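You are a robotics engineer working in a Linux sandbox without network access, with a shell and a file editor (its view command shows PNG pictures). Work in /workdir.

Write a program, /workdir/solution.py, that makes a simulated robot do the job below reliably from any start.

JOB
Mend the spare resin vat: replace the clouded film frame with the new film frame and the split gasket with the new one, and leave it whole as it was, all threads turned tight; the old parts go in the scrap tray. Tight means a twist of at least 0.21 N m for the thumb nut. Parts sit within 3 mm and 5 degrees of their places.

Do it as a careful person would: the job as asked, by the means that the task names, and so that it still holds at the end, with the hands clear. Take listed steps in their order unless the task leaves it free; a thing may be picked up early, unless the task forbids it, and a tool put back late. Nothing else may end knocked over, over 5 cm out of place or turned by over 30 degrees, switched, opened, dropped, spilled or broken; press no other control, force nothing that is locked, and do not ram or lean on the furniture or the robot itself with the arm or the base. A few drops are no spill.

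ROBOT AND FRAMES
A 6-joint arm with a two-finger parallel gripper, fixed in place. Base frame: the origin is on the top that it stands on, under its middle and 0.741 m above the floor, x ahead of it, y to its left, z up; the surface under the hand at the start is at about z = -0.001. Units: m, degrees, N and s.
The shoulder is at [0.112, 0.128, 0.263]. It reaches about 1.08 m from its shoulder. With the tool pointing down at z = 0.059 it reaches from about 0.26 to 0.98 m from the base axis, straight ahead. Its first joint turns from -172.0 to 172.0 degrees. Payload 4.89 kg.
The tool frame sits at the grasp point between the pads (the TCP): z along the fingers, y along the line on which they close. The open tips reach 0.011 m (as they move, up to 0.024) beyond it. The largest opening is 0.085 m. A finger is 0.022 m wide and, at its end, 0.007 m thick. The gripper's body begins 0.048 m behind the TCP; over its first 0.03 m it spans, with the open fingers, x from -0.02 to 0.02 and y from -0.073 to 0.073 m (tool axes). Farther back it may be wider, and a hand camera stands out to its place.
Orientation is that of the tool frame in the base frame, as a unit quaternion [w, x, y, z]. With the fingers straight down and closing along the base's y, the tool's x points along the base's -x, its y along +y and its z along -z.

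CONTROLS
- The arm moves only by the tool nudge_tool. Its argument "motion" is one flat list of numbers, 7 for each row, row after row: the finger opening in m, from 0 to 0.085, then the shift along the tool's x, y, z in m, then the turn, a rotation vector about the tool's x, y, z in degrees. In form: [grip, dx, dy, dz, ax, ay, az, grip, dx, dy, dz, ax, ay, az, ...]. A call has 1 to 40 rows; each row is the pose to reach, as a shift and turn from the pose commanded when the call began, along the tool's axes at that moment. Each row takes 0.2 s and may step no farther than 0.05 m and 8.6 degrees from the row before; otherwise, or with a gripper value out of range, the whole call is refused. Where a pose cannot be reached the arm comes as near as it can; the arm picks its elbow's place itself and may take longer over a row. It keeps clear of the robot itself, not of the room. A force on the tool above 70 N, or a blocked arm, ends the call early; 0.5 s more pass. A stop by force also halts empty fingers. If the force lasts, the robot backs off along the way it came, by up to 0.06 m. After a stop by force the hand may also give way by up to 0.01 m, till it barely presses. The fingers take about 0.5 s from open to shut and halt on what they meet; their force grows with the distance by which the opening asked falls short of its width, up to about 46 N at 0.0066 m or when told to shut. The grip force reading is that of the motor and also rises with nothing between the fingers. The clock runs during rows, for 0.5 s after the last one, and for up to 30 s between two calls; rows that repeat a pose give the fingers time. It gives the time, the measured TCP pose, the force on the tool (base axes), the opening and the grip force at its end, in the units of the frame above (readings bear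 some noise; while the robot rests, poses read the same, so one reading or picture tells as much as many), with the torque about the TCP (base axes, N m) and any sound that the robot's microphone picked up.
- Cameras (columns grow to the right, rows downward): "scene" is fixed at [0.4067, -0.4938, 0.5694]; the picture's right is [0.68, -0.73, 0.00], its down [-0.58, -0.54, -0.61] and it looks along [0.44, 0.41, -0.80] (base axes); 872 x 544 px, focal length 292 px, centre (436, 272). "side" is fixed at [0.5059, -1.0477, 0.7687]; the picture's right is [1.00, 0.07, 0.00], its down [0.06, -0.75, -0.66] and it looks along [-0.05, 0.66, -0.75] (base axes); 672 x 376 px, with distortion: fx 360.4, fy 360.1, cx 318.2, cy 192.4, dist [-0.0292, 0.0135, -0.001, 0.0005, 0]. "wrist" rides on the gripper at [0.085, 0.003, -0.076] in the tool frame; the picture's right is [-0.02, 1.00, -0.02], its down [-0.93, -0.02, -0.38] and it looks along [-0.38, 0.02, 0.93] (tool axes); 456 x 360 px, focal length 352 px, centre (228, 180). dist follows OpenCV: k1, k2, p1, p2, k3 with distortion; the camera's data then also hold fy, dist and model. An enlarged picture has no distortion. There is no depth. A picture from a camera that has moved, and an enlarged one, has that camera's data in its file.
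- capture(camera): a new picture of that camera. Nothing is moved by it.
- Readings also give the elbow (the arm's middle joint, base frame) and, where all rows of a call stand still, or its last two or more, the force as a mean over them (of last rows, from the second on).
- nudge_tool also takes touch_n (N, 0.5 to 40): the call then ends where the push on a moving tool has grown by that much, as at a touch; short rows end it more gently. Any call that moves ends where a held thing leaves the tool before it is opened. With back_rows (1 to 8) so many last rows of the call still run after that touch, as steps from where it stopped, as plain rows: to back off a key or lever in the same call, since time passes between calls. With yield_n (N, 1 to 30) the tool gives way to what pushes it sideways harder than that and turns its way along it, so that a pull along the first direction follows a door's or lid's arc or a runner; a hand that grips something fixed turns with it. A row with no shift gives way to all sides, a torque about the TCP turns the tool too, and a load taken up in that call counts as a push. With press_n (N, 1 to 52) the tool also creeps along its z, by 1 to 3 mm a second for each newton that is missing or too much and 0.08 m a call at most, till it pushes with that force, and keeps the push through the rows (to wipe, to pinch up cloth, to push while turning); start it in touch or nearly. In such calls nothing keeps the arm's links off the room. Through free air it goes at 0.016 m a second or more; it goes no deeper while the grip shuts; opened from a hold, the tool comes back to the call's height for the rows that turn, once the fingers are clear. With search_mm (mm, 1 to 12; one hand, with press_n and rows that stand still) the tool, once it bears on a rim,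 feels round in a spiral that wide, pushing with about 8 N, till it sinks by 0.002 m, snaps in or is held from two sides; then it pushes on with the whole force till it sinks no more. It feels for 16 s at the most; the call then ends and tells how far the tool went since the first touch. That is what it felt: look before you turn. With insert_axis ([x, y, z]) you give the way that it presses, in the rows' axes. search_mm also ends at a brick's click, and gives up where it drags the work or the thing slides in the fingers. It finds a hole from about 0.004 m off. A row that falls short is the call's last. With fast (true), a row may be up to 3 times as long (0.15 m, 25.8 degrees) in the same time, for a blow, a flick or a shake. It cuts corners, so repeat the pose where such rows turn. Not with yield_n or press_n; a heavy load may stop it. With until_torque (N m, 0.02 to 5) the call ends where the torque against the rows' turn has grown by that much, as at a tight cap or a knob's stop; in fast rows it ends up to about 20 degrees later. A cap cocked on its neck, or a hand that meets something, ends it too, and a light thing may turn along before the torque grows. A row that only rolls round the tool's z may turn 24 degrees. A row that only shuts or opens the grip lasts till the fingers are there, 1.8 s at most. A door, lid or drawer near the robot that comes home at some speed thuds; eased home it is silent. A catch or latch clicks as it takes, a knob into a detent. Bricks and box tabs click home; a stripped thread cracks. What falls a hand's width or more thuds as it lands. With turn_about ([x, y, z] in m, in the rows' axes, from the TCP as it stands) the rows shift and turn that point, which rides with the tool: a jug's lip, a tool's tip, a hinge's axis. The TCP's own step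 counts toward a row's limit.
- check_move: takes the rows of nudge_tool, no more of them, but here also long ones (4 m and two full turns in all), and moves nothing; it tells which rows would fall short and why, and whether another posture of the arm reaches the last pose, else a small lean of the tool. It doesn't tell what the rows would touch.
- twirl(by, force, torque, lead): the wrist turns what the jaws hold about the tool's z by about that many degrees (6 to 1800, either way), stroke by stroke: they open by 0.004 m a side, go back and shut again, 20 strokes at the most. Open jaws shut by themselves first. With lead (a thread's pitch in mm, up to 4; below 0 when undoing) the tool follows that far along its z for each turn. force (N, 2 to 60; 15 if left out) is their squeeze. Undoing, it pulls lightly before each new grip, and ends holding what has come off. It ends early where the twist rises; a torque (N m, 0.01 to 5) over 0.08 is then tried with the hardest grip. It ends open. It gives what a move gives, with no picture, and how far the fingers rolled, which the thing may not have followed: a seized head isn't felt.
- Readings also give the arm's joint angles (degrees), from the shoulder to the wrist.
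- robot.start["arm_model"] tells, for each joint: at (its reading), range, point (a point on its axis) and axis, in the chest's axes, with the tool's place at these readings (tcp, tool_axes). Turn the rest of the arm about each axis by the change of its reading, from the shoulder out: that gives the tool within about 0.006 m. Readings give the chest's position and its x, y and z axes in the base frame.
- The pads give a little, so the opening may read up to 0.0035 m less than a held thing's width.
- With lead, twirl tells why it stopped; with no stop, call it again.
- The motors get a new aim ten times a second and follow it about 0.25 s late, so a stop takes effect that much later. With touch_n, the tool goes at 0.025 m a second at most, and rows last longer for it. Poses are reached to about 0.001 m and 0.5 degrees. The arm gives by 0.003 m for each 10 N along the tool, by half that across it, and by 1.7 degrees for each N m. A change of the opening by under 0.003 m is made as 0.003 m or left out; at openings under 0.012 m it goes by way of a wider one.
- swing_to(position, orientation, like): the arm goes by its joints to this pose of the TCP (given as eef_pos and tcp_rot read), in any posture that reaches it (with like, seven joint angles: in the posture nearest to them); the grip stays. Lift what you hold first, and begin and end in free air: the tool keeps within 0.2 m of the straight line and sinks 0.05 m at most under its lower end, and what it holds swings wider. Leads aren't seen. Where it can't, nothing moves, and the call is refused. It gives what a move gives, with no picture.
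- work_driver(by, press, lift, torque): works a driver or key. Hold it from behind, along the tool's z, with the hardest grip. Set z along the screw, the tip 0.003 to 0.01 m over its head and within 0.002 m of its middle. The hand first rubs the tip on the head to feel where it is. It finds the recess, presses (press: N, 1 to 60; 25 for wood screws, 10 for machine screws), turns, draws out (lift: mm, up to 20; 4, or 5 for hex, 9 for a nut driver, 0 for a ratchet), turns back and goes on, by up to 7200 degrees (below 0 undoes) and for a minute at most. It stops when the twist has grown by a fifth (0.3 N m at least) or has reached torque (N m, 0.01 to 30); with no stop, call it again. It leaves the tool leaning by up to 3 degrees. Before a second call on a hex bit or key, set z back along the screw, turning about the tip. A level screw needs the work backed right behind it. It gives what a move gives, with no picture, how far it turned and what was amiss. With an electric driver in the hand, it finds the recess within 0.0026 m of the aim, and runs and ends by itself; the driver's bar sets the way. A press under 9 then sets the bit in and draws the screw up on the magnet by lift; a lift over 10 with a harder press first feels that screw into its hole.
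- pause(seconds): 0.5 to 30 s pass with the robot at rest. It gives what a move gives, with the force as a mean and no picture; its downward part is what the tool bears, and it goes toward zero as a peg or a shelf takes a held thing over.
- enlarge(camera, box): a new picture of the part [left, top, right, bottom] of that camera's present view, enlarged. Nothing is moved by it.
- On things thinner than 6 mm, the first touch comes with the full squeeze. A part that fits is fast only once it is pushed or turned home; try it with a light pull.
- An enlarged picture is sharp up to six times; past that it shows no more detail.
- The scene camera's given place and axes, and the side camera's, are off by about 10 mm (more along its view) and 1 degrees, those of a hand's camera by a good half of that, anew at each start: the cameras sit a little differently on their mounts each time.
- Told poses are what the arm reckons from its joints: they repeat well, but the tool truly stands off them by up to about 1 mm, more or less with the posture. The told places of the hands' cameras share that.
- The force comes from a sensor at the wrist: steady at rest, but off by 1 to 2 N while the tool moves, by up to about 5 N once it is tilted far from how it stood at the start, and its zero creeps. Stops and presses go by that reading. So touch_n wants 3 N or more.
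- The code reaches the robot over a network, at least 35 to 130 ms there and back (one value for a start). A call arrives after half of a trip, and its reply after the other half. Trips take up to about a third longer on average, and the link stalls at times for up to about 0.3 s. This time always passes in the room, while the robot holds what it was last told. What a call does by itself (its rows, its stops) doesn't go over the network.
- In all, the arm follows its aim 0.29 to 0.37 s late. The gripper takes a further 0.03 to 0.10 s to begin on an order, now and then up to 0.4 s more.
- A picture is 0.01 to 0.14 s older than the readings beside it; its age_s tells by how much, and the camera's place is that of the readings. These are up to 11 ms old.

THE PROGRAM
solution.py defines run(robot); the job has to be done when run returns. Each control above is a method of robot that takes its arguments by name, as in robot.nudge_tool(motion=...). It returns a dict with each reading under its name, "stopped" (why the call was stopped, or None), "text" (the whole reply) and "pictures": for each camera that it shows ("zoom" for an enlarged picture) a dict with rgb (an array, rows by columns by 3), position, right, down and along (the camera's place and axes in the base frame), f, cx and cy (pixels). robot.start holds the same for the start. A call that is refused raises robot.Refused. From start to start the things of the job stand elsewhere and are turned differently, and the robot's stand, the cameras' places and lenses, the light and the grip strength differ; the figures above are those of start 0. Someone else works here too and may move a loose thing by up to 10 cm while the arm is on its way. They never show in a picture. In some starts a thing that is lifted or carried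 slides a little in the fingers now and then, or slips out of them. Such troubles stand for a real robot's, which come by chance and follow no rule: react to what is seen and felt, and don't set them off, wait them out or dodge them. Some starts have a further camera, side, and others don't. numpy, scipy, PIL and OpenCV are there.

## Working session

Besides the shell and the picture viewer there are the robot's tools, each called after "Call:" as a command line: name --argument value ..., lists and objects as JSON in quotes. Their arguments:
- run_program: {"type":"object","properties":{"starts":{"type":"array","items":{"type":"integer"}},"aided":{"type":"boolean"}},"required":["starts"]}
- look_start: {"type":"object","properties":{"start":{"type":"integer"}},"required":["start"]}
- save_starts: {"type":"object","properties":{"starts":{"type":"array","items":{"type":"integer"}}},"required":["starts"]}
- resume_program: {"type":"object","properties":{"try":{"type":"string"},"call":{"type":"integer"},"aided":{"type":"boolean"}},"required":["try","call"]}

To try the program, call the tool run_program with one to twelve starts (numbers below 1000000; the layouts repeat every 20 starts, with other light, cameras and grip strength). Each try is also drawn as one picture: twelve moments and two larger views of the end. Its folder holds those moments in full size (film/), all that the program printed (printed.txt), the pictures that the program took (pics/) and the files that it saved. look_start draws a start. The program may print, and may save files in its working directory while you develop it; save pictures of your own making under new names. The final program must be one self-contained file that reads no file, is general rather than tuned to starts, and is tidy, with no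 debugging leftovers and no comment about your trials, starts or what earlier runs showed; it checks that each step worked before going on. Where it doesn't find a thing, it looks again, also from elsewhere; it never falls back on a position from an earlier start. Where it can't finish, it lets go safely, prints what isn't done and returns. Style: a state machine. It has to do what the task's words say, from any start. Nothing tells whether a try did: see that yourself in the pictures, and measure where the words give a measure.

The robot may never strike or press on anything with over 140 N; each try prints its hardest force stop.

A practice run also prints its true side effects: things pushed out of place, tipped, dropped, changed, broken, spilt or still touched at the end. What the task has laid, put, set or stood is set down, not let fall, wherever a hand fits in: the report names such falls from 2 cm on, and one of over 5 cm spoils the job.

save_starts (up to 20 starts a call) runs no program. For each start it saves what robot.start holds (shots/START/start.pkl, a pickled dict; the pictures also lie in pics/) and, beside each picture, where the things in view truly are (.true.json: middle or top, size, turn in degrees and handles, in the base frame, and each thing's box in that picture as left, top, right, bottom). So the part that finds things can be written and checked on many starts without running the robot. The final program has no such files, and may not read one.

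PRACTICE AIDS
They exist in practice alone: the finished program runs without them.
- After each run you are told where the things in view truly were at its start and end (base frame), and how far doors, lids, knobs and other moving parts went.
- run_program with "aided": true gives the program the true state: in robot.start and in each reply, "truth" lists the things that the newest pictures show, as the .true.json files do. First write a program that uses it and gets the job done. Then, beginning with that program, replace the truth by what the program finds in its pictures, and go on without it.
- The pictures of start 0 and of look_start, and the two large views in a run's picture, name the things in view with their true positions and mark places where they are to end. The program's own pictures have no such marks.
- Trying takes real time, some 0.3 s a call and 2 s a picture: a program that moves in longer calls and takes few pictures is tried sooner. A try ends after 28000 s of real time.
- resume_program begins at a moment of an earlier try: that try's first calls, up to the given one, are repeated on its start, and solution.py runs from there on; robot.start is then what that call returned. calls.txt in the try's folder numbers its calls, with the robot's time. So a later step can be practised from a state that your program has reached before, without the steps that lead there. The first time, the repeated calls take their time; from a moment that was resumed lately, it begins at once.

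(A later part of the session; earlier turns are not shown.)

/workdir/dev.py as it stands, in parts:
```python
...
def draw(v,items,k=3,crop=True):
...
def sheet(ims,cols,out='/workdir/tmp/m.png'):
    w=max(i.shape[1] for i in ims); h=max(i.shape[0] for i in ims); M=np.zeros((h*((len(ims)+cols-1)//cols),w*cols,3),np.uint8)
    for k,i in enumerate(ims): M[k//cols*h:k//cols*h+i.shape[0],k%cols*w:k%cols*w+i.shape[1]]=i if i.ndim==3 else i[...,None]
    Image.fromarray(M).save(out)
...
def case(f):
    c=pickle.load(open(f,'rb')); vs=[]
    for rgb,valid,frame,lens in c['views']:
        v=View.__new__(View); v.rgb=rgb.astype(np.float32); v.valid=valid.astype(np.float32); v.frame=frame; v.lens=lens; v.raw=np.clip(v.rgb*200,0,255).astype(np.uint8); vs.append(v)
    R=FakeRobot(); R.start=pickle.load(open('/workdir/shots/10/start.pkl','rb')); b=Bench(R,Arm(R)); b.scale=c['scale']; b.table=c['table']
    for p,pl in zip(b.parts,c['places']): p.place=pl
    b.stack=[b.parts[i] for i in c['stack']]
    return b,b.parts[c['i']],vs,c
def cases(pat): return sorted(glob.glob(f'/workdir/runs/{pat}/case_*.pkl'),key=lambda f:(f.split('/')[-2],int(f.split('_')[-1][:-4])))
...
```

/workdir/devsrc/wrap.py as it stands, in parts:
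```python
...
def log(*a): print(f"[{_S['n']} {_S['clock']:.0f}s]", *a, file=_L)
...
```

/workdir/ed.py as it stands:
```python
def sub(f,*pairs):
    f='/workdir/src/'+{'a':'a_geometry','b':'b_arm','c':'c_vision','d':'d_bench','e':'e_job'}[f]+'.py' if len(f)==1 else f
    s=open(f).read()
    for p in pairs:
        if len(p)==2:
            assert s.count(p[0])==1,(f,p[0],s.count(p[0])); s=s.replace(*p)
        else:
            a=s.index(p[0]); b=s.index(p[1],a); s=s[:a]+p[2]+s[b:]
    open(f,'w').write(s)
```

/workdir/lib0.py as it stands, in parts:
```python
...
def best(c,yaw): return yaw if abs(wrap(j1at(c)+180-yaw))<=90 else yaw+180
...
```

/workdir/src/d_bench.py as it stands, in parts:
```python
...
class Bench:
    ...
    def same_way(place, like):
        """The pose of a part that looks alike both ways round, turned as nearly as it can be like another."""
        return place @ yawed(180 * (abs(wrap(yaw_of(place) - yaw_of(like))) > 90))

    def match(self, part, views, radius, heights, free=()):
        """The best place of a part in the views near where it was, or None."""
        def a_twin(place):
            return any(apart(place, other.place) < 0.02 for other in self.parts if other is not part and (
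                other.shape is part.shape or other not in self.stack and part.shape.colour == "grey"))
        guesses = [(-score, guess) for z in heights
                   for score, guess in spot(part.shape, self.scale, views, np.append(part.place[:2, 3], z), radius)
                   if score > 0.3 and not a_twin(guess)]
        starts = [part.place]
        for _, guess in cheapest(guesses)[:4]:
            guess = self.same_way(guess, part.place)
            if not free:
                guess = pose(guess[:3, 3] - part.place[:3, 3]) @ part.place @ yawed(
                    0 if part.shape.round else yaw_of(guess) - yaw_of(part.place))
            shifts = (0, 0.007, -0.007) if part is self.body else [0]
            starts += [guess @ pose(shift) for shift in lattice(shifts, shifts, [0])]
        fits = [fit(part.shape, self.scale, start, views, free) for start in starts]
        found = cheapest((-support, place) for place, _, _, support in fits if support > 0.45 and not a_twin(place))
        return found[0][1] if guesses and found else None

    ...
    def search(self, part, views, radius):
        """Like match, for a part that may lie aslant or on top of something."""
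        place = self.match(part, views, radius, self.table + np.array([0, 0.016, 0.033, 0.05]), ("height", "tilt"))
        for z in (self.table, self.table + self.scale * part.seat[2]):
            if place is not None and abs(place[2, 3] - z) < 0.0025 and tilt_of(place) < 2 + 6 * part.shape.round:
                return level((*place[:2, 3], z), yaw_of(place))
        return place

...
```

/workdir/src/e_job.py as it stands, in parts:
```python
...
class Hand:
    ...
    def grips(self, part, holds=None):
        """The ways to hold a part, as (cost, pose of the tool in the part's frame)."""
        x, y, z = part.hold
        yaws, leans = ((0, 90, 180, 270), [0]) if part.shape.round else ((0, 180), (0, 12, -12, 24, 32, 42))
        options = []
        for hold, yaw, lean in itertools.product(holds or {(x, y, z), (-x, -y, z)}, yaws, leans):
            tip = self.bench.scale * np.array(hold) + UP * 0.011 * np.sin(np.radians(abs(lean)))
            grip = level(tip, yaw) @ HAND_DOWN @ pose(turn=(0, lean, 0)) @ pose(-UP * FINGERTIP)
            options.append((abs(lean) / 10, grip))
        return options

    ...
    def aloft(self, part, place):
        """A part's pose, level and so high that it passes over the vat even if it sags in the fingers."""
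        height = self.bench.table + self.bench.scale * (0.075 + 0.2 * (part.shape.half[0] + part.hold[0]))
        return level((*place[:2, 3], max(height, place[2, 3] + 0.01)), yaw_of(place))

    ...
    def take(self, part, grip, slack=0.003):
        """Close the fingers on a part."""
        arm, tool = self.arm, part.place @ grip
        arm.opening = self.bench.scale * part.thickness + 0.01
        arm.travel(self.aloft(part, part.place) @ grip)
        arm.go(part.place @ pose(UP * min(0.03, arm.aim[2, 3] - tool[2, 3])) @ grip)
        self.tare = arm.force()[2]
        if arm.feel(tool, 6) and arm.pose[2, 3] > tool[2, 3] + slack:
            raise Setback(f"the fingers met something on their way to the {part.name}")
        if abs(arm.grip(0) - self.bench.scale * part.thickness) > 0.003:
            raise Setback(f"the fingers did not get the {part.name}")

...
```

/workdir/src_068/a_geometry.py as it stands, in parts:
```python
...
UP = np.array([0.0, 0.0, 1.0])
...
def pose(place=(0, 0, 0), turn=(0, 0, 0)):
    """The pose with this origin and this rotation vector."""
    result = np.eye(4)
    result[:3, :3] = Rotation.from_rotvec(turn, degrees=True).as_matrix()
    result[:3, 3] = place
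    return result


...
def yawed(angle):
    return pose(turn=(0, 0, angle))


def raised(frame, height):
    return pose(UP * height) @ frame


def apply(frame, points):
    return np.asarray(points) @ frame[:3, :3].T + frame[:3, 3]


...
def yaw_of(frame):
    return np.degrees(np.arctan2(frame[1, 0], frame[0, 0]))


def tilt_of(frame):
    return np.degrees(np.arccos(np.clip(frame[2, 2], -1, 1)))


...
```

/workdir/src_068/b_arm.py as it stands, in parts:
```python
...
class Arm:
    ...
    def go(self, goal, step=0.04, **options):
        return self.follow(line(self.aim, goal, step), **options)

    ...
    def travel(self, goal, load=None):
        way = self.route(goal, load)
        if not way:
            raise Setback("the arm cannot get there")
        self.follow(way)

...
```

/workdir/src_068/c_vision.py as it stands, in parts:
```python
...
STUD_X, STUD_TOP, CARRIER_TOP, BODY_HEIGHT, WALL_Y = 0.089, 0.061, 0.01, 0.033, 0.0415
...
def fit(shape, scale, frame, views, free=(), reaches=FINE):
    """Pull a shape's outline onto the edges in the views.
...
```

View /workdir/tmp/m.png

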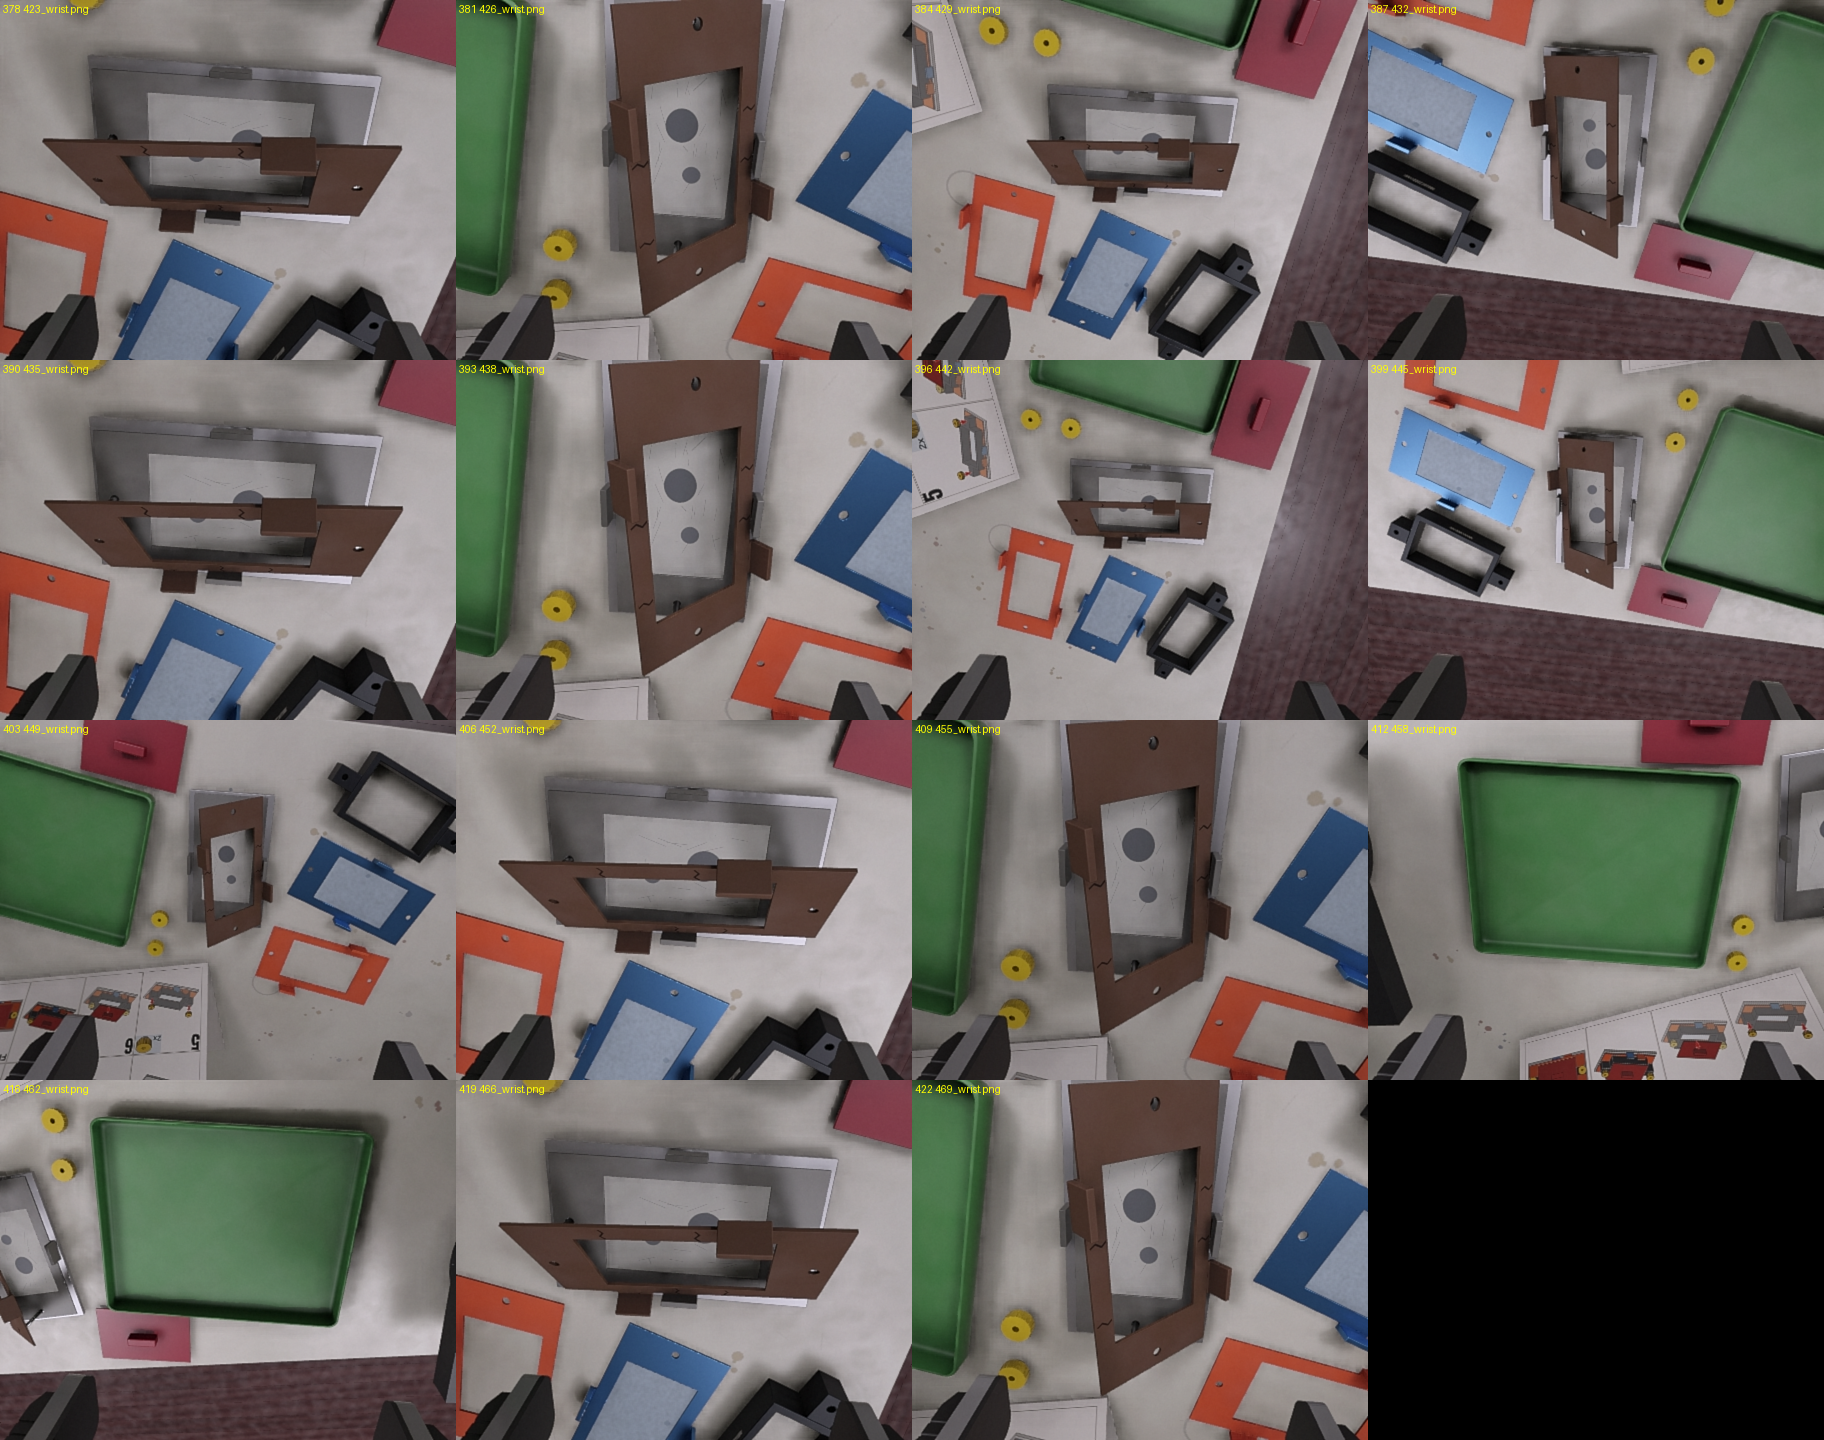

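```bash
cd /workdir && cat src/c_vision.py | sed -n 1,330p
```

```text
# ---------------------------------------------------------------------------- shapes

@dataclass
class Solid:
    """An upright box, or a disc if it has one half size only, with an optional window."""
    half: tuple
    heights: tuple
    centre: tuple = (0, 0)
    window: tuple = ()

    def depth(self, xy, hollow=True):
        """How far points lie inside the outline; negative outside."""
        xy = xy - np.array(self.centre)

        def inside(half):
            if len(half) == 1:
                return half[0] - np.linalg.norm(xy, axis=-1)
            return np.min(np.array(half) - np.abs(xy), axis=-1)
        return np.minimum(inside(self.half), -inside(self.window) if self.window and hollow else np.inf)

    def outline(self):
        """Rows of x, y and the outward normal along the outline."""
        rows = []
        for half, sign in ((self.half, 1), (self.window, -1)):
            if len(half) == 1:
                for angle in np.radians(np.arange(0, 360, 12 if half[0] > 0.006 else 45)):
                    normal = np.array([np.cos(angle), np.sin(angle)])
                    rows.append((*(normal * half[0] + self.centre), *(sign * normal)))
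            elif half:
                for normal in SIDES:
                    along = normal[::-1] * half
                    count = min(24, int(np.linalg.norm(along) / 0.002))
                    for t in (2 * np.arange(count) + 1 - count) / (count + 0.5):
                        rows.append((*(normal * half + t * along + self.centre), *(sign * normal)))
        return np.array(rows)


@dataclass
class Shape:
    """A thing at its nominal size, with its origin in the middle of its underside."""
    colour: str
    solids: list

    def __post_init__(self):
        rows = np.vstack([np.insert(solid.outline(), 2, z, axis=1)
                          for solid in self.solids for z in solid.heights])
        self.points = rows[:, :3]
        self.normals = np.insert(rows[:, 3:], 2, 0, axis=1)
        self.half = np.abs(self.points[:, :2]).max(axis=0)
        self.height = self.points[:, 2].max()
        self.face = self.solids[0].heights[1]
        self.round = len(self.solids[0].half) == 1

    def depth(self, xy, hollow=True):
        return np.max([solid.depth(xy, hollow) for solid in self.solids], axis=0)

    def edges(self, eye):
        """The edge points that stand out when seen from a point, and their normals."""
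        beside = self.points + 0.00005 * self.normals
        slope = (eye - beside)[:, :2] / (eye - beside)[:, 2:]
        seen = np.ones(len(beside), bool)
        for solid in self.solids:
            rise = np.linspace(*solid.heights, 7)[:, None, None] - beside[:, 2:]
            seen &= np.all(solid.depth(beside[:, :2] + rise * slope) < 0, axis=0)
        if self.colour == "black":
            seen |= (beside[:, 2] == self.face) & (self.depth(beside[:, :2]) < 0)
        return self.points[seen], self.normals[seen]


PLATE_HALF, WINDOW_HALF, PLATE_THICKNESS = (0.1017, 0.0517), (0.0618, 0.0378), 0.003
TAB_Y, TAB_HEIGHT, GASKET_TAB_X = 0.056, 0.021, 0.039
STUD_X, STUD_TOP, CARRIER_TOP, BODY_HEIGHT, WALL_Y = 0.089, 0.061, 0.01, 0.033, 0.0415
FEET = np.array([(x, y, 0) for x in (0.095, -0.095) for y in (0.049, -0.049)])


def plate(colour, tab_x):
    tabs = [Solid((0.014, 0.0025), (0, TAB_HEIGHT), (side * tab_x, side * TAB_Y)) for side in (1, -1)]
    return Shape(colour, [Solid(PLATE_HALF, (0, PLATE_THICKNESS), window=WINDOW_HALF)] + tabs)


NEW_FRAME, OLD_FRAME = plate("blue", 0), plate("grey", 0)
NEW_GASKET, OLD_GASKET = plate("red", GASKET_TAB_X), plate("brown", GASKET_TAB_X)
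COVER = Shape("red", [Solid((0.0693, 0.0452), (0.006, 0.009)), Solid((0.019, 0.007), (0.009, 0.026))])
NUT = Shape("yellow", [Solid((0.013,), (0.006, 0.018))])
BODY = Shape("black", [Solid((0.0698, 0.0458), (0, BODY_HEIGHT), window=WINDOW_HALF)]
             + [Solid((0.0163, 0.0125), (0, BODY_HEIGHT), (side * 0.0852, 0)) for side in (1, -1)])
CARRIER = Shape("grey", [Solid((0.1055, 0.0605), (0.004, CARRIER_TOP), window=(0.063, 0.0385))]
                + [Solid((0.003,), (CARRIER_TOP, STUD_TOP), (side * STUD_X, 0)) for side in (1, -1)])
TRAY = Shape("green", [Solid((0.128, 0.157), (0, 0.029))])
LEAFLET_WIDTH, LEAFLET_HEIGHT, LEAFLET_SLOPE = 0.42, 0.29, 0.55


# ---------------------------------------------------------------------------- vision

CONTRAST = {"red": (1, -1, 0), "yellow": (0.3, 0.7, -1), "blue": (-1, 0, 1),
            "brown": (-0.2, -0.3, -0.5), "grey": (-0.33, -0.34, -0.33)}
COARSE, FINE = (24, 16, 10, 6, 3, 2), (10, 6, 3, 2)


class View:
    """A picture, balanced so that the table top is white, with the pose of its camera."""

    def __init__(self, picture):
        self.lens = np.array([[picture["f"], 0, picture["cx"] - 0.5],
                              [0, picture.get("fy", picture["f"]), picture["cy"] - 0.5], [0, 0, 1]])
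        self.frame = np.eye(4)
        self.frame[:3] = np.array([picture[key] for key in ("right", "down", "along", "position")]).T
        rgb = np.asarray(picture["rgb"], np.float32)
        if picture.get("dist") is not None:
            rgb = cv2.undistort(rgb, self.lens, np.asarray(picture["dist"], float))
        paleness = rgb.min(axis=2)
        pale = paleness >= 0.8 * np.percentile(paleness, 93)
        self.rgb = rgb / np.maximum(np.median(rgb[pale], axis=0), 1)
        self.valid = np.ones(paleness.shape, np.float32)

    def project(self, points, frame=None):
        rays = apply(inverse(self.frame if frame is None else frame), points) @ self.lens.T
        return np.where(rays[..., 2:] > 0.01, rays[..., :2] / np.maximum(rays[..., 2:], 0.01), -1e4)

    def hide(self, points):
        """Disregard the part of the picture that these points span."""
        pixels = self.project(points)
        pixels = np.round(pixels[np.abs(pixels).max(axis=1) < 1e4]).astype(np.int32)
        if len(pixels):
            cv2.fillConvexPoly(self.valid, cv2.convexHull(pixels), 0)

    def contrast(self, colour):
        if colour == "black":
            return -0.3 * np.log(self.rgb[..., 0] + 0.1)
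        if colour == "green":
            return 0.3 * cv2.GaussianBlur(self.mask(colour), (0, 0), 0.7)
        return self.rgb @ np.array(CONTRAST[colour], np.float32)

    def mask(self, colour):
        r, g, b = np.moveaxis(cv2.GaussianBlur(self.rgb, (0, 0), 0.7), 2, 0)
        high, low = np.maximum(r, np.maximum(g, b)), np.minimum(r, np.minimum(g, b))
        return self.valid * {
            "red": lambda: (r - g > 0.22) & (r > 1.35 * g) | (r - g > 0.13) & (low > 0.7),
            "yellow": lambda: (g - b > 0.25) & (g > 1.5 * b) & (r > 0.95 * g) & (r < 1.5 * g),
            "blue": lambda: np.clip((b - r - 0.15) / 0.2, 0, 1),
            "green": lambda: ndimage.binary_fill_holes((g - r > 0.05) & (g - b > 0.06) & (g > 1.2 * low)),
            "brown": lambda: np.clip(3 - 4 * low, 0, 1) * (high - low < 0.45) * (g < r + 0.02),
            "black": lambda: np.clip(np.log(0.65 / (high + 0.01)) / 1.2, 0, 1),
            "pale": lambda: low,
            "gaudy": lambda: high - low > 0.22,
            "any": lambda: 1}[colour]()


def sample(image, pixels):
    pixels = pixels.astype(np.float32)
    return cv2.remap(image, pixels[..., 0], pixels[..., 1], cv2.INTER_LINEAR)


def grid(centre, radius, cell):
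    """A level square of points round a centre; rows run along y and columns along x."""
    steps = cell * np.arange(-int(radius / cell), int(radius / cell) + 1)
    return np.stack(np.meshgrid(steps, steps, [0.0]), axis=-1)[:, :, 0] + centre


def edge_field(image, knee):
    """Two layers that hold the direction of each edge, whichever side is the brighter."""
    dy, dx = np.gradient(cv2.GaussianBlur(image, (0, 0), 0.7))
    power = dx * dx + dy * dy + knee ** 2
    return [(dx * dx - dy * dy) / power, 2 * dx * dy / power]


def overhead(views, places, colour):
    """Layers that tell what the views show at these places."""
    total, count = 0, 1e-3
    for view in views:
        pixels = view.project(places)
        valid = sample(view.valid, pixels)
        if colour == "grey":
            valid = cv2.erode(valid, np.ones((7, 7)))
            layers = edge_field(sample(view.contrast(colour), pixels), 0.02)
        else:
            layers = [sample(view.mask(colour), pixels)]
        total, count = total + valid * np.array(layers), count + valid
    return total / count


def spot(shape, scale, views, centre, radius):
    """Likely level poses of a shape at the centre's height: (score, pose), the best first."""
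    cell = 0.002 if shape.round or shape.colour == "grey" else 0.004
    places = grid(centre, radius + scale * shape.half.max(), cell)
    layers = overhead(views, places + UP * scale * shape.face, shape.colour)
    patch = grid(np.zeros(3), scale * np.linalg.norm(shape.half) + 0.025, cell)
    yaws = [0] if shape.round else np.arange(0, 180, 2 if shape.colour == "grey" else 4)
    best, best_yaw = np.zeros(places.shape[:2]), np.zeros(places.shape[:2])
    for yaw in yaws:
        depth = shape.depth(apply(yawed(-yaw), patch)[..., :2] / scale)
        inside = np.clip(0.5 + depth / cell, 0, 1)
        if shape.colour == "grey":
            kernels = edge_field(inside, 0.15)
            kernels = np.array(kernels) / np.hypot(*kernels).sum()
        else:
            border = (depth < -0.004) & (depth > -0.02)
            kernels = [inside / inside.sum() - border / border.sum()]
        score = sum(cv2.filter2D(layer, -1, kernel.astype(np.float32), borderType=0)
                    for layer, kernel in zip(layers, kernels))
        best_yaw[score > best] = yaw
        best = np.maximum(best, score)
    peaks = (best > 0.15) & (best == ndimage.maximum_filter(best, int(2 * shape.half.min() / cell)))
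    peaks &= np.abs(places - centre).max(axis=2) <= radius
    found = [(best[at], level(places[at], best_yaw[at])) for at in zip(*np.nonzero(peaks))]
    return sorted(found, key=lambda candidate: -candidate[0])[:4]


def match_edges(shape, scale, frame, view, camera, reach):
    """Pair the shape's edge points with the best edge within reach pixels across the outline."""
    points, normals = shape.edges(apply(inverse(frame), camera[:3, 3]) / scale)

    def pixel(offset):
        return view.project(apply(frame, scale * (points + 0.001 * offset)), camera)
    at = pixel(0)
    along = unit(pixel(np.cross(UP, normals)) - at + 1e-9)
    across = along[:, ::-1] * (-1, 1)
    steps = np.arange(-reach - 1.5, reach + 1.6, 0.5)
    track = at[:, None] + steps[:, None] * across[:, None]
    image = view.contrast(shape.colour)
    profile = np.mean([sample(image, track + k * along[:, None]) for k in (-2, -1, 0, 1, 2)], axis=0)
    fall = profile[:, :-4] + profile[:, 1:-3] - profile[:, 3:-1] - profile[:, 4:]
    steps = steps[2:-2]
    if shape.colour == "grey":
        fall = np.abs(fall)
    before, middle, after = fall[:, :-2], fall[:, 1:-1], fall[:, 2:]
    merit = middle * (middle >= before) * (middle >= after) / (1 + (steps[1:-1] / reach) ** 2)
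    pick = np.arange(len(at)), merit.argmax(axis=1)
    bend = np.maximum(2 * middle[pick] - before[pick] - after[pick], 1e-6)
    offset = steps[1:-1][pick[1]] + 0.25 * (after[pick] - before[pick]) / bend
    shown = sample(view.valid, track).min(axis=1) > 0.99
    good = shown & (merit[pick] > 0.07)
    return points[good], (at + offset[:, None] * across)[good], across[good], shown


def fit(shape, scale, frame, views, free=(), reaches=FINE):
    """Pull a shape's outline onto the edges in the views.

    Its level place and yaw always move; free may add "height", "tilt", "scale", "sides" for
    length and width apart, and "mount" for the error in the cameras' pose. Returns the pose, the
    scale along each axis, that error, and the share of the outline which lies on edges.
    """
    tilt, mount = 5 * ("tilt" in free), "mount" in free
    spread = np.array([0.02, 0.02, 0.01 * ("height" in free), tilt, tilt, 10 * (not shape.round),
                       0.05 * ("scale" in free)] + [0.006 * mount] * 3 + [0.8 * mount] * 3
                      + [0.1 * ("sides" in free)] * 2 + [0])

    def unpack(state):
        change = state * spread
        return (pose(change[:3]) @ frame @ pose(turn=change[3:6]),
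                scale + change[6] + change[13:], pose(change[7:10], change[10:13]))

    def misses(state):
        place, size, error = unpack(state)
        return np.concatenate([
            np.sum((view.project(apply(place, size * points), view.frame @ error) - edges) * across, 1)
            for view, (points, edges, across, _) in zip(views, matches)])

    state, active = np.zeros(len(spread)), np.eye(len(spread))[spread > 0]
    for reach in reaches:
        place, size, error = unpack(state)
        matches = [match_edges(shape, size, place, view, view.frame @ error, reach) for view in views]
        for tolerance in (reach, reach / 2, reach / 4, reach / 4):
            miss = misses(state)
            slope = np.array([(misses(state + 1e-4 * axis) - miss) / 1e-4 for axis in active])
            weighted = slope / (1 + (miss / tolerance) ** 2)
            state -= active.T @ np.linalg.solve(weighted @ slope.T + np.eye(len(active)),
                                                weighted @ miss + active @ state)
    shown = np.concatenate([match[3] for match in matches])
    support = np.sum(np.abs(misses(state)) < 1.2) / max(shown.sum(), 0.5 * len(shown) / len(views))
    return (*unpack(state), support)


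def triangulate(views):
    """The places of small marks that two of the views share."""
    marks, places = [], [np.zeros((0, 3))]
    for view in views:
        grey = np.clip(200 * view.rgb.mean(axis=2), 0, 255).astype(np.uint8)
        keys, looks = cv2.SIFT_create(contrastThreshold=0.03).detectAndCompute(grey, np.uint8(view.valid))
        if len(keys) > 5:
            marks.append((view, np.array([key.pt for key in keys]), looks))
    for (one, spots, looks), (other, other_spots, other_looks) in itertools.combinations(marks, 2):
        pairs = cv2.BFMatcher(crossCheck=True).match(looks, other_looks)
        a, b = spots[[p.queryIdx for p in pairs]], other_spots[[p.trainIdx for p in pairs]]
        found = cv2.triangulatePoints(*[v.lens @ inverse(v.frame)[:3] for v in (one, other)], a.T, b.T)
        found = (found[:3] / found[3]).T
        miss = np.linalg.norm([one.project(found) - a, other.project(found) - b], axis=2).max(axis=0)
        places.append(found[(miss < 1) & [p.distance < 250 for p in pairs]])
    return np.vstack(places)


def leaning_card(points, table, viewer):
    """Points all over the leaflet, a card that leans away from the viewer, from marks on it."""
    count, card = 15, np.zeros((0, 3))
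    for yaw in range(0, 360, 2):
        frame = level((*viewer[:2], table), yaw)
        along, away, height = apply(inverse(frame), points).T
        foot = away - LEAFLET_SLOPE * height
        near = (np.abs(foot - np.arange(0.08, 0.6, 0.004)[:, None]) < 0.008)
        on = near[near.sum(axis=1).argmax()]
        if on.sum() > count:
            count, (left, right) = on.sum(), np.percentile(along[on], (2, 98))
            unseen = np.clip(LEAFLET_WIDTH - (right - left), 0.03, 0.15)
            card = lattice(np.arange(left - unseen, right + unseen, 0.01), [np.median(foot[on])],
                           np.arange(0, LEAFLET_HEIGHT, 0.01))
            card = apply(frame, card + card[:, 2:] * (0, LEAFLET_SLOPE, 0))
    return card
```

```bash
cd /workdir && cat dev.py | head -70; python3 - <<'E'
import re,glob,collections,numpy as np
S=collections.defaultdict(list)
for f in glob.glob('runs/070_*/log.txt')+glob.glob('runs/062_*/log.txt'):
    last=None;sup=[]
    for l in open(f):
        m=re.match(r'\[(\d+) ',l)
        if not m: continue
        n=int(m[1])
        if ' fit ' in l:
            if n!=last: sup=[];last=n
            sup.append(float(l.split('sup')[1]))
        if ' found ' in l:
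            S[l.split('found')[1].split('(')[0].strip()].append((max(sup),f.split('/')[1][-3:],n))
for k,v in S.items():
    v.sort(); print(k,len(v),np.percentile([x[0] for x in v],[10,50]).round(2),v[:7])
E
```

```text
import json,glob,os,sys,pickle,time
exec(''.join(open(f).read() for f in sorted(glob.glob('/workdir/src/*.py'))))
from PIL import Image
np.set_printoptions(suppress=True,precision=4,linewidth=200)
def load(f):
    p=json.load(open(f[:-4]+'.json')); p['rgb']=np.array(Image.open(f).convert('RGB')); v=View(p); v.file=f; v.raw=p['rgb']; return v
def layout(n):
    T={}
    for d in glob.glob('/workdir/shots/*'):
        if int(d.split('/')[-1])%20!=n%20: continue
        for f in glob.glob(d+'/pics/*.true.json'):
            for t in json.load(open(f))['things']:
                if 'centre' in t or t['name'] not in T: T[t['name']]=t
                if t['name']=='thumb nut': T.setdefault('nuts',set()).add(tuple(t['centre']))
    return T
def draw(v,items,k=3,crop=True):
    im=cv2.resize(v.raw,None,fx=k,fy=k,interpolation=cv2.INTER_CUBIC); allp=[]
    for shape,s,fr in items:
        pts=shape.edges(apply(inverse(fr),v.frame[:3,3])/s)[0]
        for p in v.project(apply(fr,s*pts)):
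            q=(p+.5)*k-.5; cv2.circle(im,tuple(int(round(x)) for x in q),1,(0,255,0),-1); allp.append(q)
    if crop and allp:
        a=np.maximum(np.min(allp,0)-20,0).astype(int); b=(np.max(allp,0)+20).astype(int); im=im[a[1]:b[1],a[0]:b[0]]
    return im
def sheet(ims,cols,out='/workdir/tmp/m.png'):
    w=max(i.shape[1] for i in ims); h=max(i.shape[0] for i in ims); M=np.zeros((h*((len(ims)+cols-1)//cols),w*cols,3),np.uint8)
    for k,i in enumerate(ims): M[k//cols*h:k//cols*h+i.shape[0],k%cols*w:k%cols*w+i.shape[1]]=i if i.ndim==3 else i[...,None]
    Image.fromarray(M).save(out)
def hide_fingers(v):
    # nominal mount, for offline use
    M=np.eye(4); M[:3]=np.array([[-0.02,1,-0.02],[-0.93,-0.02,-0.38],[-0.38,0.02,0.93],[0.085,0.003,-0.076]]).T
    tool=v.frame@inverse(M)
    for sd in(1,-1): v.hide(apply(tool,list(itertools.product((-.03,.022),(sd*.033,sd*.09),(-.03,.018)))))
    return v
def sides(shape,s,f,vs,reach=4):
    "median outward residual in mm for each straight run of the outline"
    D={}
    for v in vs:
        pts,edges,across,_=match_edges(shape,s,f,v,v.frame,reach)
        idx=cKDTree(shape.points).query(pts)[1]; nr=shape.normals[idx]
        p0=v.project(apply(f,s*pts)); g=np.sum((v.project(apply(f,s*(pts+.001*nr)))-p0)*across,1)
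        for p,n,r in zip(pts,nr,np.sum((edges-p0)*across,1)/g):
            key=('r',round(float(p[2]*1000),1)) if shape.round or 0.01<abs(n[0])<.99 else ('xy'[int(abs(n[1])>.5)],round(float(p@n*1000),1),round(float(p[2]*1000),1))
            D.setdefault(key,[]).append(r)
    return {k:(round(float(np.median(r)),2),len(r)) for k,r in sorted(D.items()) if len(r)>9}
def true_s(T): return (T['new gasket']['size'][0]+T['vat carrier']['size'][0]+T['dust cover']['size'][0]+T['vat carrier']['size'][1]+T['new gasket']['size'][1])/(.203+.2107+.1376+.1207+.117)
import io
class FakeRobot:
    class Refused(Exception): pass
def state(f):
    CL={c.__name__:c for c in (Job,Arm,Bench,Hand,Part,Shape,Solid,View)}
    class U(pickle.Unpickler):
        def persistent_load(s,k): return FakeRobot() if k=='robot' else CL.get(k) or State.__members__.get(k) or globals()[k]
    return U(open(f,'rb')).load()
def states(run): return sorted(glob.glob(f'/workdir/runs/{run}/state_*.pkl'),key=lambda f:int(f.split('_')[-1][:-4]))
def wrists(run,E=None):
    vs=[hide_fingers(load(f)) for f in sorted(glob.glob(f'/workdir/runs/{run}/pics/*wrist.png'),key=lambda f:int(os.path.basename(f).split('_')[0]))[1:]]
    if E is not None:
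        for v in vs: v.frame=v.frame@E
    return vs
def case(f):
    c=pickle.load(open(f,'rb')); vs=[]
    for rgb,valid,frame,lens in c['views']:
        v=View.__new__(View); v.rgb=rgb.astype(np.float32); v.valid=valid.astype(np.float32); v.frame=frame; v.lens=lens; v.raw=np.clip(v.rgb*200,0,255).astype(np.uint8); vs.append(v)
    R=FakeRobot(); R.start=pickle.load(open('/workdir/shots/10/start.pkl','rb')); b=Bench(R,Arm(R)); b.scale=c['scale']; b.table=c['table']
    for p,pl in zip(b.parts,c['places']): p.place=pl
    b.stack=[b.parts[i] for i in c['stack']]
    return b,b.parts[c['i']],vs,c
def cases(pat): return sorted(glob.glob(f'/workdir/runs/{pat}/case_*.pkl'),key=lambda f:(f.split('/')[-2],int(f.split('_')[-1][:-4])))
def cerr(b,part,place,t):Traceback (most recent call last):
  File "<stdin>", line 11, in <module>
IndexError: list index out of range
```

```bash
cd /workdir && cat > tmp/sup.py <<'E'
import re,glob,collections,sys,numpy as np
S=collections.defaultdict(list)
for f in [f for r in sys.argv[1:] for f in glob.glob(f'runs/{r}_*/log.txt')]:
    last=None;sup=[]
    for l in open(f):
        m=re.match(r'\[(\d+) ',l)
        if not m: continue
        n=int(m[1])
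        if '  fit ' in l and ' sup ' in l:
            if n!=last: sup=[];last=n
            sup.append(float(l.split('sup')[1]))
        if ' found ' in l:
            S[l.split('found')[1].split('(')[0].strip()].append((max(sup),int(f.split('/')[1][-3:]),n))
for k,v in S.items():
    v.sort(); print(k,len(v),np.percentile([x[0] for x in v],[10,50]).round(2),v[:7])
E
python3 tmp/sup.py 070 062; echo; grep -h -B1 -E "SETBACK.*(left the tool|slipped)" runs/0[4-7]*/log.txt /dev/null | grep -v "^--" | grep -v SETBACK | cut -c1-120 | wc -l; for f in $(grep -l -E "SETBACK.*(left the tool|slipped)" runs/0{33,34,46,47,49,50,62,70}*/log.txt); do python3 - $f <<'E'
import sys,re
L=open(sys.argv[1]).read().split('\n')
for i,l in enumerate(L):
    if 'SETBACK' in l and ('left the tool' in l or 'slipped' in l):
        plan=[x for x in L[:i] if ' plan ' in x][-1]
        f=[x for x in L[i:] if ' found ' in x][:1]
        f0=[x for x in L[:i] if ' found ' in x][-1]
        print(sys.argv[1].split('/')[1],l.split()[0],l.split()[3],plan.split('plan')[1].split('grip')[0],'|',re.sub(' +',' ',L[i-1])[11:70],'| from',f0.split('(')[1][:-2].split(' y')[0],'| to',f and f[0].split('(')[1][:40])
E
done
```

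```text
dust cover 77 [0.82 0.93] [(0.63, 351, 817), (0.67, 312, 1186), (0.71, 311, 802), (0.71, 342, 798), (0.72, 303, 800), (0.72, 345, 711), (0.74, 342, 895)]
vat body 253 [0.59 0.7 ] [(0.45, 312, 457), (0.46, 312, 481), (0.47, 312, 572), (0.47, 312, 656), (0.49, 345, 325), (0.51, 312, 239), (0.51, 342, 247)]
thumb nut 140 [0.7  0.92] [(0.55, 354, 685), (0.58, 343, 247), (0.59, 311, 193), (0.59, 351, 210), (0.61, 343, 164), (0.61, 349, 246), (0.61, 354, 575)]
split gasket 29 [0.5  0.85] [(0.45, 349, 409), (0.46, 349, 422), (0.47, 349, 445), (0.51, 349, 468), (0.54, 349, 491), (0.79, 342, 374), (0.79, 354, 309)]
clouded frame 23 [0.72 0.88] [(0.6, 334, 348), (0.61, 354, 346), (0.7, 308, 392), (0.78, 318, 359), (0.8, 343, 398), (0.82, 345, 393), (0.83, 312, 726)]
carrier 24 [0.67 0.77] [(0.61, 351, 482), (0.66, 311, 467), (0.67, 343, 427), (0.68, 308, 421), (0.68, 318, 389), (0.69, 342, 501), (0.7, 353, 411)]
new frame 107 [0.71 0.85] [(0.46, 352, 631), (0.48, 352, 231), (0.49, 352, 307), (0.61, 352, 156), (0.64, 334, 408), (0.66, 354, 405), (0.67, 334, 385)]
new gasket 75 [0.86 0.92] [(0.66, 354, 443), (0.8, 318, 467), (0.8, 334, 458), (0.8, 354, 450), (0.81, 318, 434), (0.82, 334, 451), (0.83, 318, 460)]

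20
033_start43 [515 screw_on  thumb nut  | . n 21 {'touch_n': 7} [0.469, -0.0364, 0.0587] j6 -4.8 F [- | from 468.7,-36.5,-2.8 | to 608.5,38.4,13.6 y9.2 t0.0) 
033_start45 [432 put_on  new gasket  | . n 22 [0.5123, -0.1216, 0.1005] j6 134.9 F [1.6, 0.0, -0.2 | from 361.8,117.0,-8.0 | to 512.1,-23.7,37.8 y33.0 t9.1) 
033_start45 [500 put_on  new gasket  | . n 20 {'touch_n': 7} [0.4278, 0.0249, 0.0711] j6 -50.3 F [ | from 430.0,91.6,-8.0 | to 555.9,-123.2,1.8 y170.6 t0.0) 
033_start49 [321 take_off  vat body  | . n 16 {'touch_n': 10} [0.6683, 0.0042, 0.0858] j6 13.4 F [ | from 685.9,40.2,8.7 | to 684.8,39.2,8.7 y154.4 t0.0) 
033_start52 [820 free_vat  carrier  |  . n 19 [0.2487, 0.4613, 0.076] j6 -28.2 F [-0.1, 0.5, 0.3] | from 349.1,462.5,2.9 | to 309.9,480.5,0.2 y77.8 t1.1) 
033_start52 [917 put_on  new frame  |  . n 21 {'touch_n': 7} [0.2809, 0.352, 0.0964] j6 144.0 F [ | from 335.7,337.5,2.9 | to 228.2,518.9,-0.6 y81.2 t1.8) 
034_start71 [722 put_on  dust cover  |  . n 21 {'touch_n': 7} [0.08, 0.3836, 0.0989] j6 94.8 F [-0 | from 80.3,383.9,-0.8 | to 323.9,79.4,15.7 y152.1 t0.0) 
034_start71 [770 put_on  dust cover  |  . n 13 [0.1744, 0.3382, 0.119] j6 78.5 F [-0.5, -0.5, -1.4 | from 78.0,379.9,-0.8 | to 116.0,367.7,-0.8 y150.5 t0.0) 
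034_start72 [684 free_vat  carrier  | . n 1 [0.1777, 0.5892, 0.0603] j6 -25.8 F [0.0, 0.0, 0.4] T | from 212.9,543.2,9.9 | to 226.2,634.5,9.4 y96.4 t5.3) 
034_start72 [716 free_vat  carrier  | . n 3 [0.181, 0.5845, 0.0369] j6 -30.7 F [-0.3, -0.3, -0.3] | from 226.2,634.5,9.4 | to 222.2,635.9,5.0 y99.1 t4.7) 
034_start72 [850 take_off  new frame  |  . n 19 {'touch_n': 7} [0.1945, 0.5126, 0.0633] j6 140.6 F  | from 250.8,520.0,8.4 | to 251.5,522.4,7.3 y103.3 t4.2) 
034_start72 [850 put_on  new frame  |  SETBACK take_off stopped in row 7: the held thing left the | from 250.8,520.0,8.4 | to 251.5,522.4,7.3 y103.3 t4.2) 
034_start72 [937 take_off  new frame  |  . n 22 [0.0059, 0.4841, 0.1118] j6 64.2 F [0.4, -0.3, 0.1] | from 251.5,522.4,7.3 | to 81.9,538.5,1.2 y171.0 t0.0) 
034_start72 [937 put_on  new frame  |  SETBACK take_off stopped in row 13: the held thing left th | from 251.5,522.4,7.3 | to 81.9,538.5,1.2 y171.0 t0.0) 
034_start78 [489 put_on  vat body  | . n 20 {'touch_n': 10} [0.2794, -0.5529, 0.0791] j6 -21.5 F | from 244.3,-573.1,-3.3 | to 119.4,-627.3,9.3 y120.5 t0.0) 
047_start148 [463 put_on  new gasket  | . n 20 {'touch_n': 7} [0.2555, -0.2303, 0.0505] j6 147.9 F  | from 320.0,-217.2,-10.5 | to 313.8,-538.5,-0.7 y-47.5 t0.0) 
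047_start154 [450 put_on  new gasket  | . n 20 {'touch_n': 7} [0.9393, -0.0678, 0.0601] j6 -2.7 F [ | from 890.9,-115.3,-6.0 | to 629.3,144.4,7.2 y168.6 t0.3) 
047_start154 [513 put_on  new gasket  | . n 20 {'touch_n': 7} [0.9003, -0.0315, 0.0937] j6 4.4 F [- | from 848.3,-74.4,-3.1 | to 629.0,144.4,7.2 y168.6 t0.3) 
047_start154 [730 screw_on  thumb nut  |  . n 22 [0.6175, 0.2245, 0.1029] j6 60.9 F [-0.3, 0.3, 0.5] | from 576.5,254.4,-6.0 | to 626.9,143.0,9.9 y168.1 t0.0) 
047_start175 [240 free_vat  vat body  | . n 18 [0.3495, -0.7511, 0.0945] j6 9.6 F [-0.7, -0.3, 1.2] | from 299.4,-809.6,-3.8 | to 372.8,-729.9,24.5 y94.6 t6.8) 
047_start195 [90 take_off  dust cover  |  n 18 [0.4316, -0.5907, 0.1186] j6 17.2 F [0.4, 0.1, -1.1]  | from 359.5,-757.2,50.1 | to 448.1,-637.6,0.4 y120.3 t9.0) 
047_start195 [517 put_on  new frame  | . n 22 {'touch_n': 7} [0.2409, -0.8203, 0.0687] j6 -9.0 F [ | from 300.0,-807.2,-4.9 | to 410.9,-650.2,-4.9 y95.7 t0.0) 
049_start274 [391 put_on  new frame  | . n 20 {'touch_n': 7} [0.9086, -0.0218, 0.061] j6 -0.4 F [0 | from 918.2,32.3,-3.7 | to 628.9,142.3,-3.7 y168.4 t0.0) 
049_start276 [566 put_on  new frame  | . n 22 {'touch_n': 7} [0.3034, 0.9083, 0.0785] j6 20.7 F [- | from 262.8,953.0,-2.3 | to 111.6,729.1,-2.3 y58.6 t0.0) 
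062_start312 [388 free_vat  vat body  | . n 16 [0.1482, 0.4528, 0.0944] j6 -10.4 F [-0.1, -0.4, 1.1 | from 143.0,301.9,0.7 | to 185.3,454.5,16.9 y68.7 t0.0) 
062_start312 [823 put_on  new gasket  | . n 22 {'touch_n': 7} [-0.0362, 0.4155, 0.1137] j6 24.5 F [ | from -6.2,352.8,0.7 | to 217.9,522.6,10.8 y67.6 t0.0) 
062_start312 [1127 return_vat  vat body  | ] . n 18 [0.1976, 0.378, 0.0736] j6 -10.5 F [-0.3, -0.8, 1. | from 215.8,522.9,16.9 | to 190.7,457.6,16.9 y63.3 t0.0) 
070_start342 [810 put_on  dust cover  |  . n 3 [0.286, 0.6001, 0.1196] j6 -24.8 F [-0.4, 0.6, 1.5]  | from 392.0,545.2,-6.2 | to 285.4,600.4,36.5 y82.5 t0.0) 
070_start348 [87 take_off  dust cover  | n 11 {'touch_n': 7} [0.2833, -0.5063, 0.0972] j6 -32.6 F [- | from 283.1,-506.2,32.8 | to 283.1,-506.1,32.8 y132.4 t0.0) 
070_start349 [373 scrap  split gasket  | . n 20 {'touch_n': 7} [0.736, -0.0801, 0.1173] j6 67.2 F [0 | from 677.8,-46.8,3.4 | to 677.0,-46.5,3.4 y94.6 t0.0) 
070_start352 [720 put_on  vat body  | . n 22 {'touch_n': 10} [0.3748, 0.4388, 0.0691] j6 -28.2 F  | from 335.1,454.1,0.4 | to 335.0,453.8,0.4 y68.1 t0.0) 
```

```bash
cd /workdir && cat > tmp/e71.py <<'E'
from ed import sub
sub('d', ('''    def match(self, part, views, radius, heights, free=()):''', '''    def leaning(self, part):
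        """Poses in which a loose part may lean against the bare studs."""
        if part.shape.round or part in self.stack or self.body in self.stack:
            return []
        ridge = raised(self.carrier.place, self.scale * STUD_TOP)
        return [self.same_way(ridge @ yawed(side) @ pose(turn=(slope, 0, 0)) @ pose((0, -slid, 0)), part.place)
                for side in (0, 180) for slope in (22, 33, 44, 55) for slid in (0.005, 0.015, 0.025, 0.035)]

    def match(self, part, views, radius, heights, free=()):'''),
 ('''        starts = [part.place]
''', '''        starts = [part.place] + (self.leaning(part) if free else [])
'''))
sub('e',
 ('''            options.append((abs(lean) / 10, grip))
''', '''            options.append((abs(lean) / 10 - 100 * part.place[2, :2] @ hold[:2], grip))
'''),
 ('''as (cost, pose of the tool in the part's frame)."""''', '''as (cost, pose of the tool in the part's frame). Its high side is best."""'''),
 ('''        arm.travel(self.aloft(part, part.place) @ grip)
        arm.go(part.place @ pose(UP * min(0.03, arm.aim[2, 3] - tool[2, 3])) @ grip)
''', '''        ready, above = part.place @ pose(0.03 * UP) @ grip, self.aloft(part, part.place) @ grip
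        arm.travel(raised(ready, max(0, above[2, 3] - ready[2, 3])))
        arm.go(ready)
'''))
E
PYTHONPATH=. python3 tmp/e71.py && cat > tmp/t71.py <<'E'
from dev import *
ims=[]
for f in cases('070_start349'):
    n=int(f.split('_')[-1][:-4])
    if not 380<n<425: continue
    b,part,vs,c=case(f); t=time.time()
    r=b.search(part,vs,c['radius'])
    dt=time.time()-t
    sups=sorted([round(fit(part.shape,b.scale,s,vs,('height','tilt'))[3],2) for s in b.leaning(part)])[::-1][:8]
    print(n,round(dt,1),'s',None if r is None else (apply(r,(0,0,.0105)),tilt_of(r),yaw_of(r)),sups)
    if n in(387,393) and r is not None: ims+=[draw(v,[(part.shape,b.scale,r)],2) for v in vs]
sheet(ims,4)
E
./py tmp/t71.py
```

```text
381 1.0 s (array([ 0.6952, -0.0458,  0.0509]), np.float64(41.41959885882958), np.float64(98.89933631197566)) [np.float64(0.65), np.float64(0.64), np.float64(0.5), np.float64(0.31), np.float64(0.3), np.float64(0.27), np.float64(0.27), np.float64(0.26)]
387 1.1 s (array([ 0.6949, -0.0454,  0.0497]), np.float64(41.34208848418492), np.float64(98.84467126515051)) [np.float64(0.7), np.float64(0.7), np.float64(0.7), np.float64(0.7), np.float64(0.7), np.float64(0.48), np.float64(0.47), np.float64(0.4)]
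393 1.0 s (array([ 0.695 , -0.0457,  0.0508]), np.float64(41.36383308936617), np.float64(98.91195960027336)) [np.float64(0.63), np.float64(0.63), np.float64(0.42), np.float64(0.32), np.float64(0.31), np.float64(0.27), np.float64(0.27), np.float64(0.26)]
403 1.7 s (array([ 0.6945, -0.0456,  0.0495]), np.float64(41.485235315745676), np.float64(98.87540243191482)) [np.float64(0.78), np.float64(0.77), np.float64(0.77), np.float64(0.77), np.float64(0.77), np.float64(0.77), np.float64(0.77), np.float64(0.77)]
409 1.0 s (array([ 0.6949, -0.0458,  0.0508]), np.float64(41.335434175572395), np.float64(98.91200978680922)) [np.float64(0.63), np.float64(0.63), np.float64(0.62), np.float64(0.35), np.float64(0.31), np.float64(0.29), np.float64(0.28), np.float64(0.26)]
422 1.0 s (array([ 0.6952, -0.0457,  0.0512]), np.float64(41.38106422204947), np.float64(98.93422530472834)) [np.float64(0.64), np.float64(0.64), np.float64(0.63), np.float64(0.57), np.float64(0.31), np.float64(0.28), np.float64(0.28), np.float64(0.27)]
```

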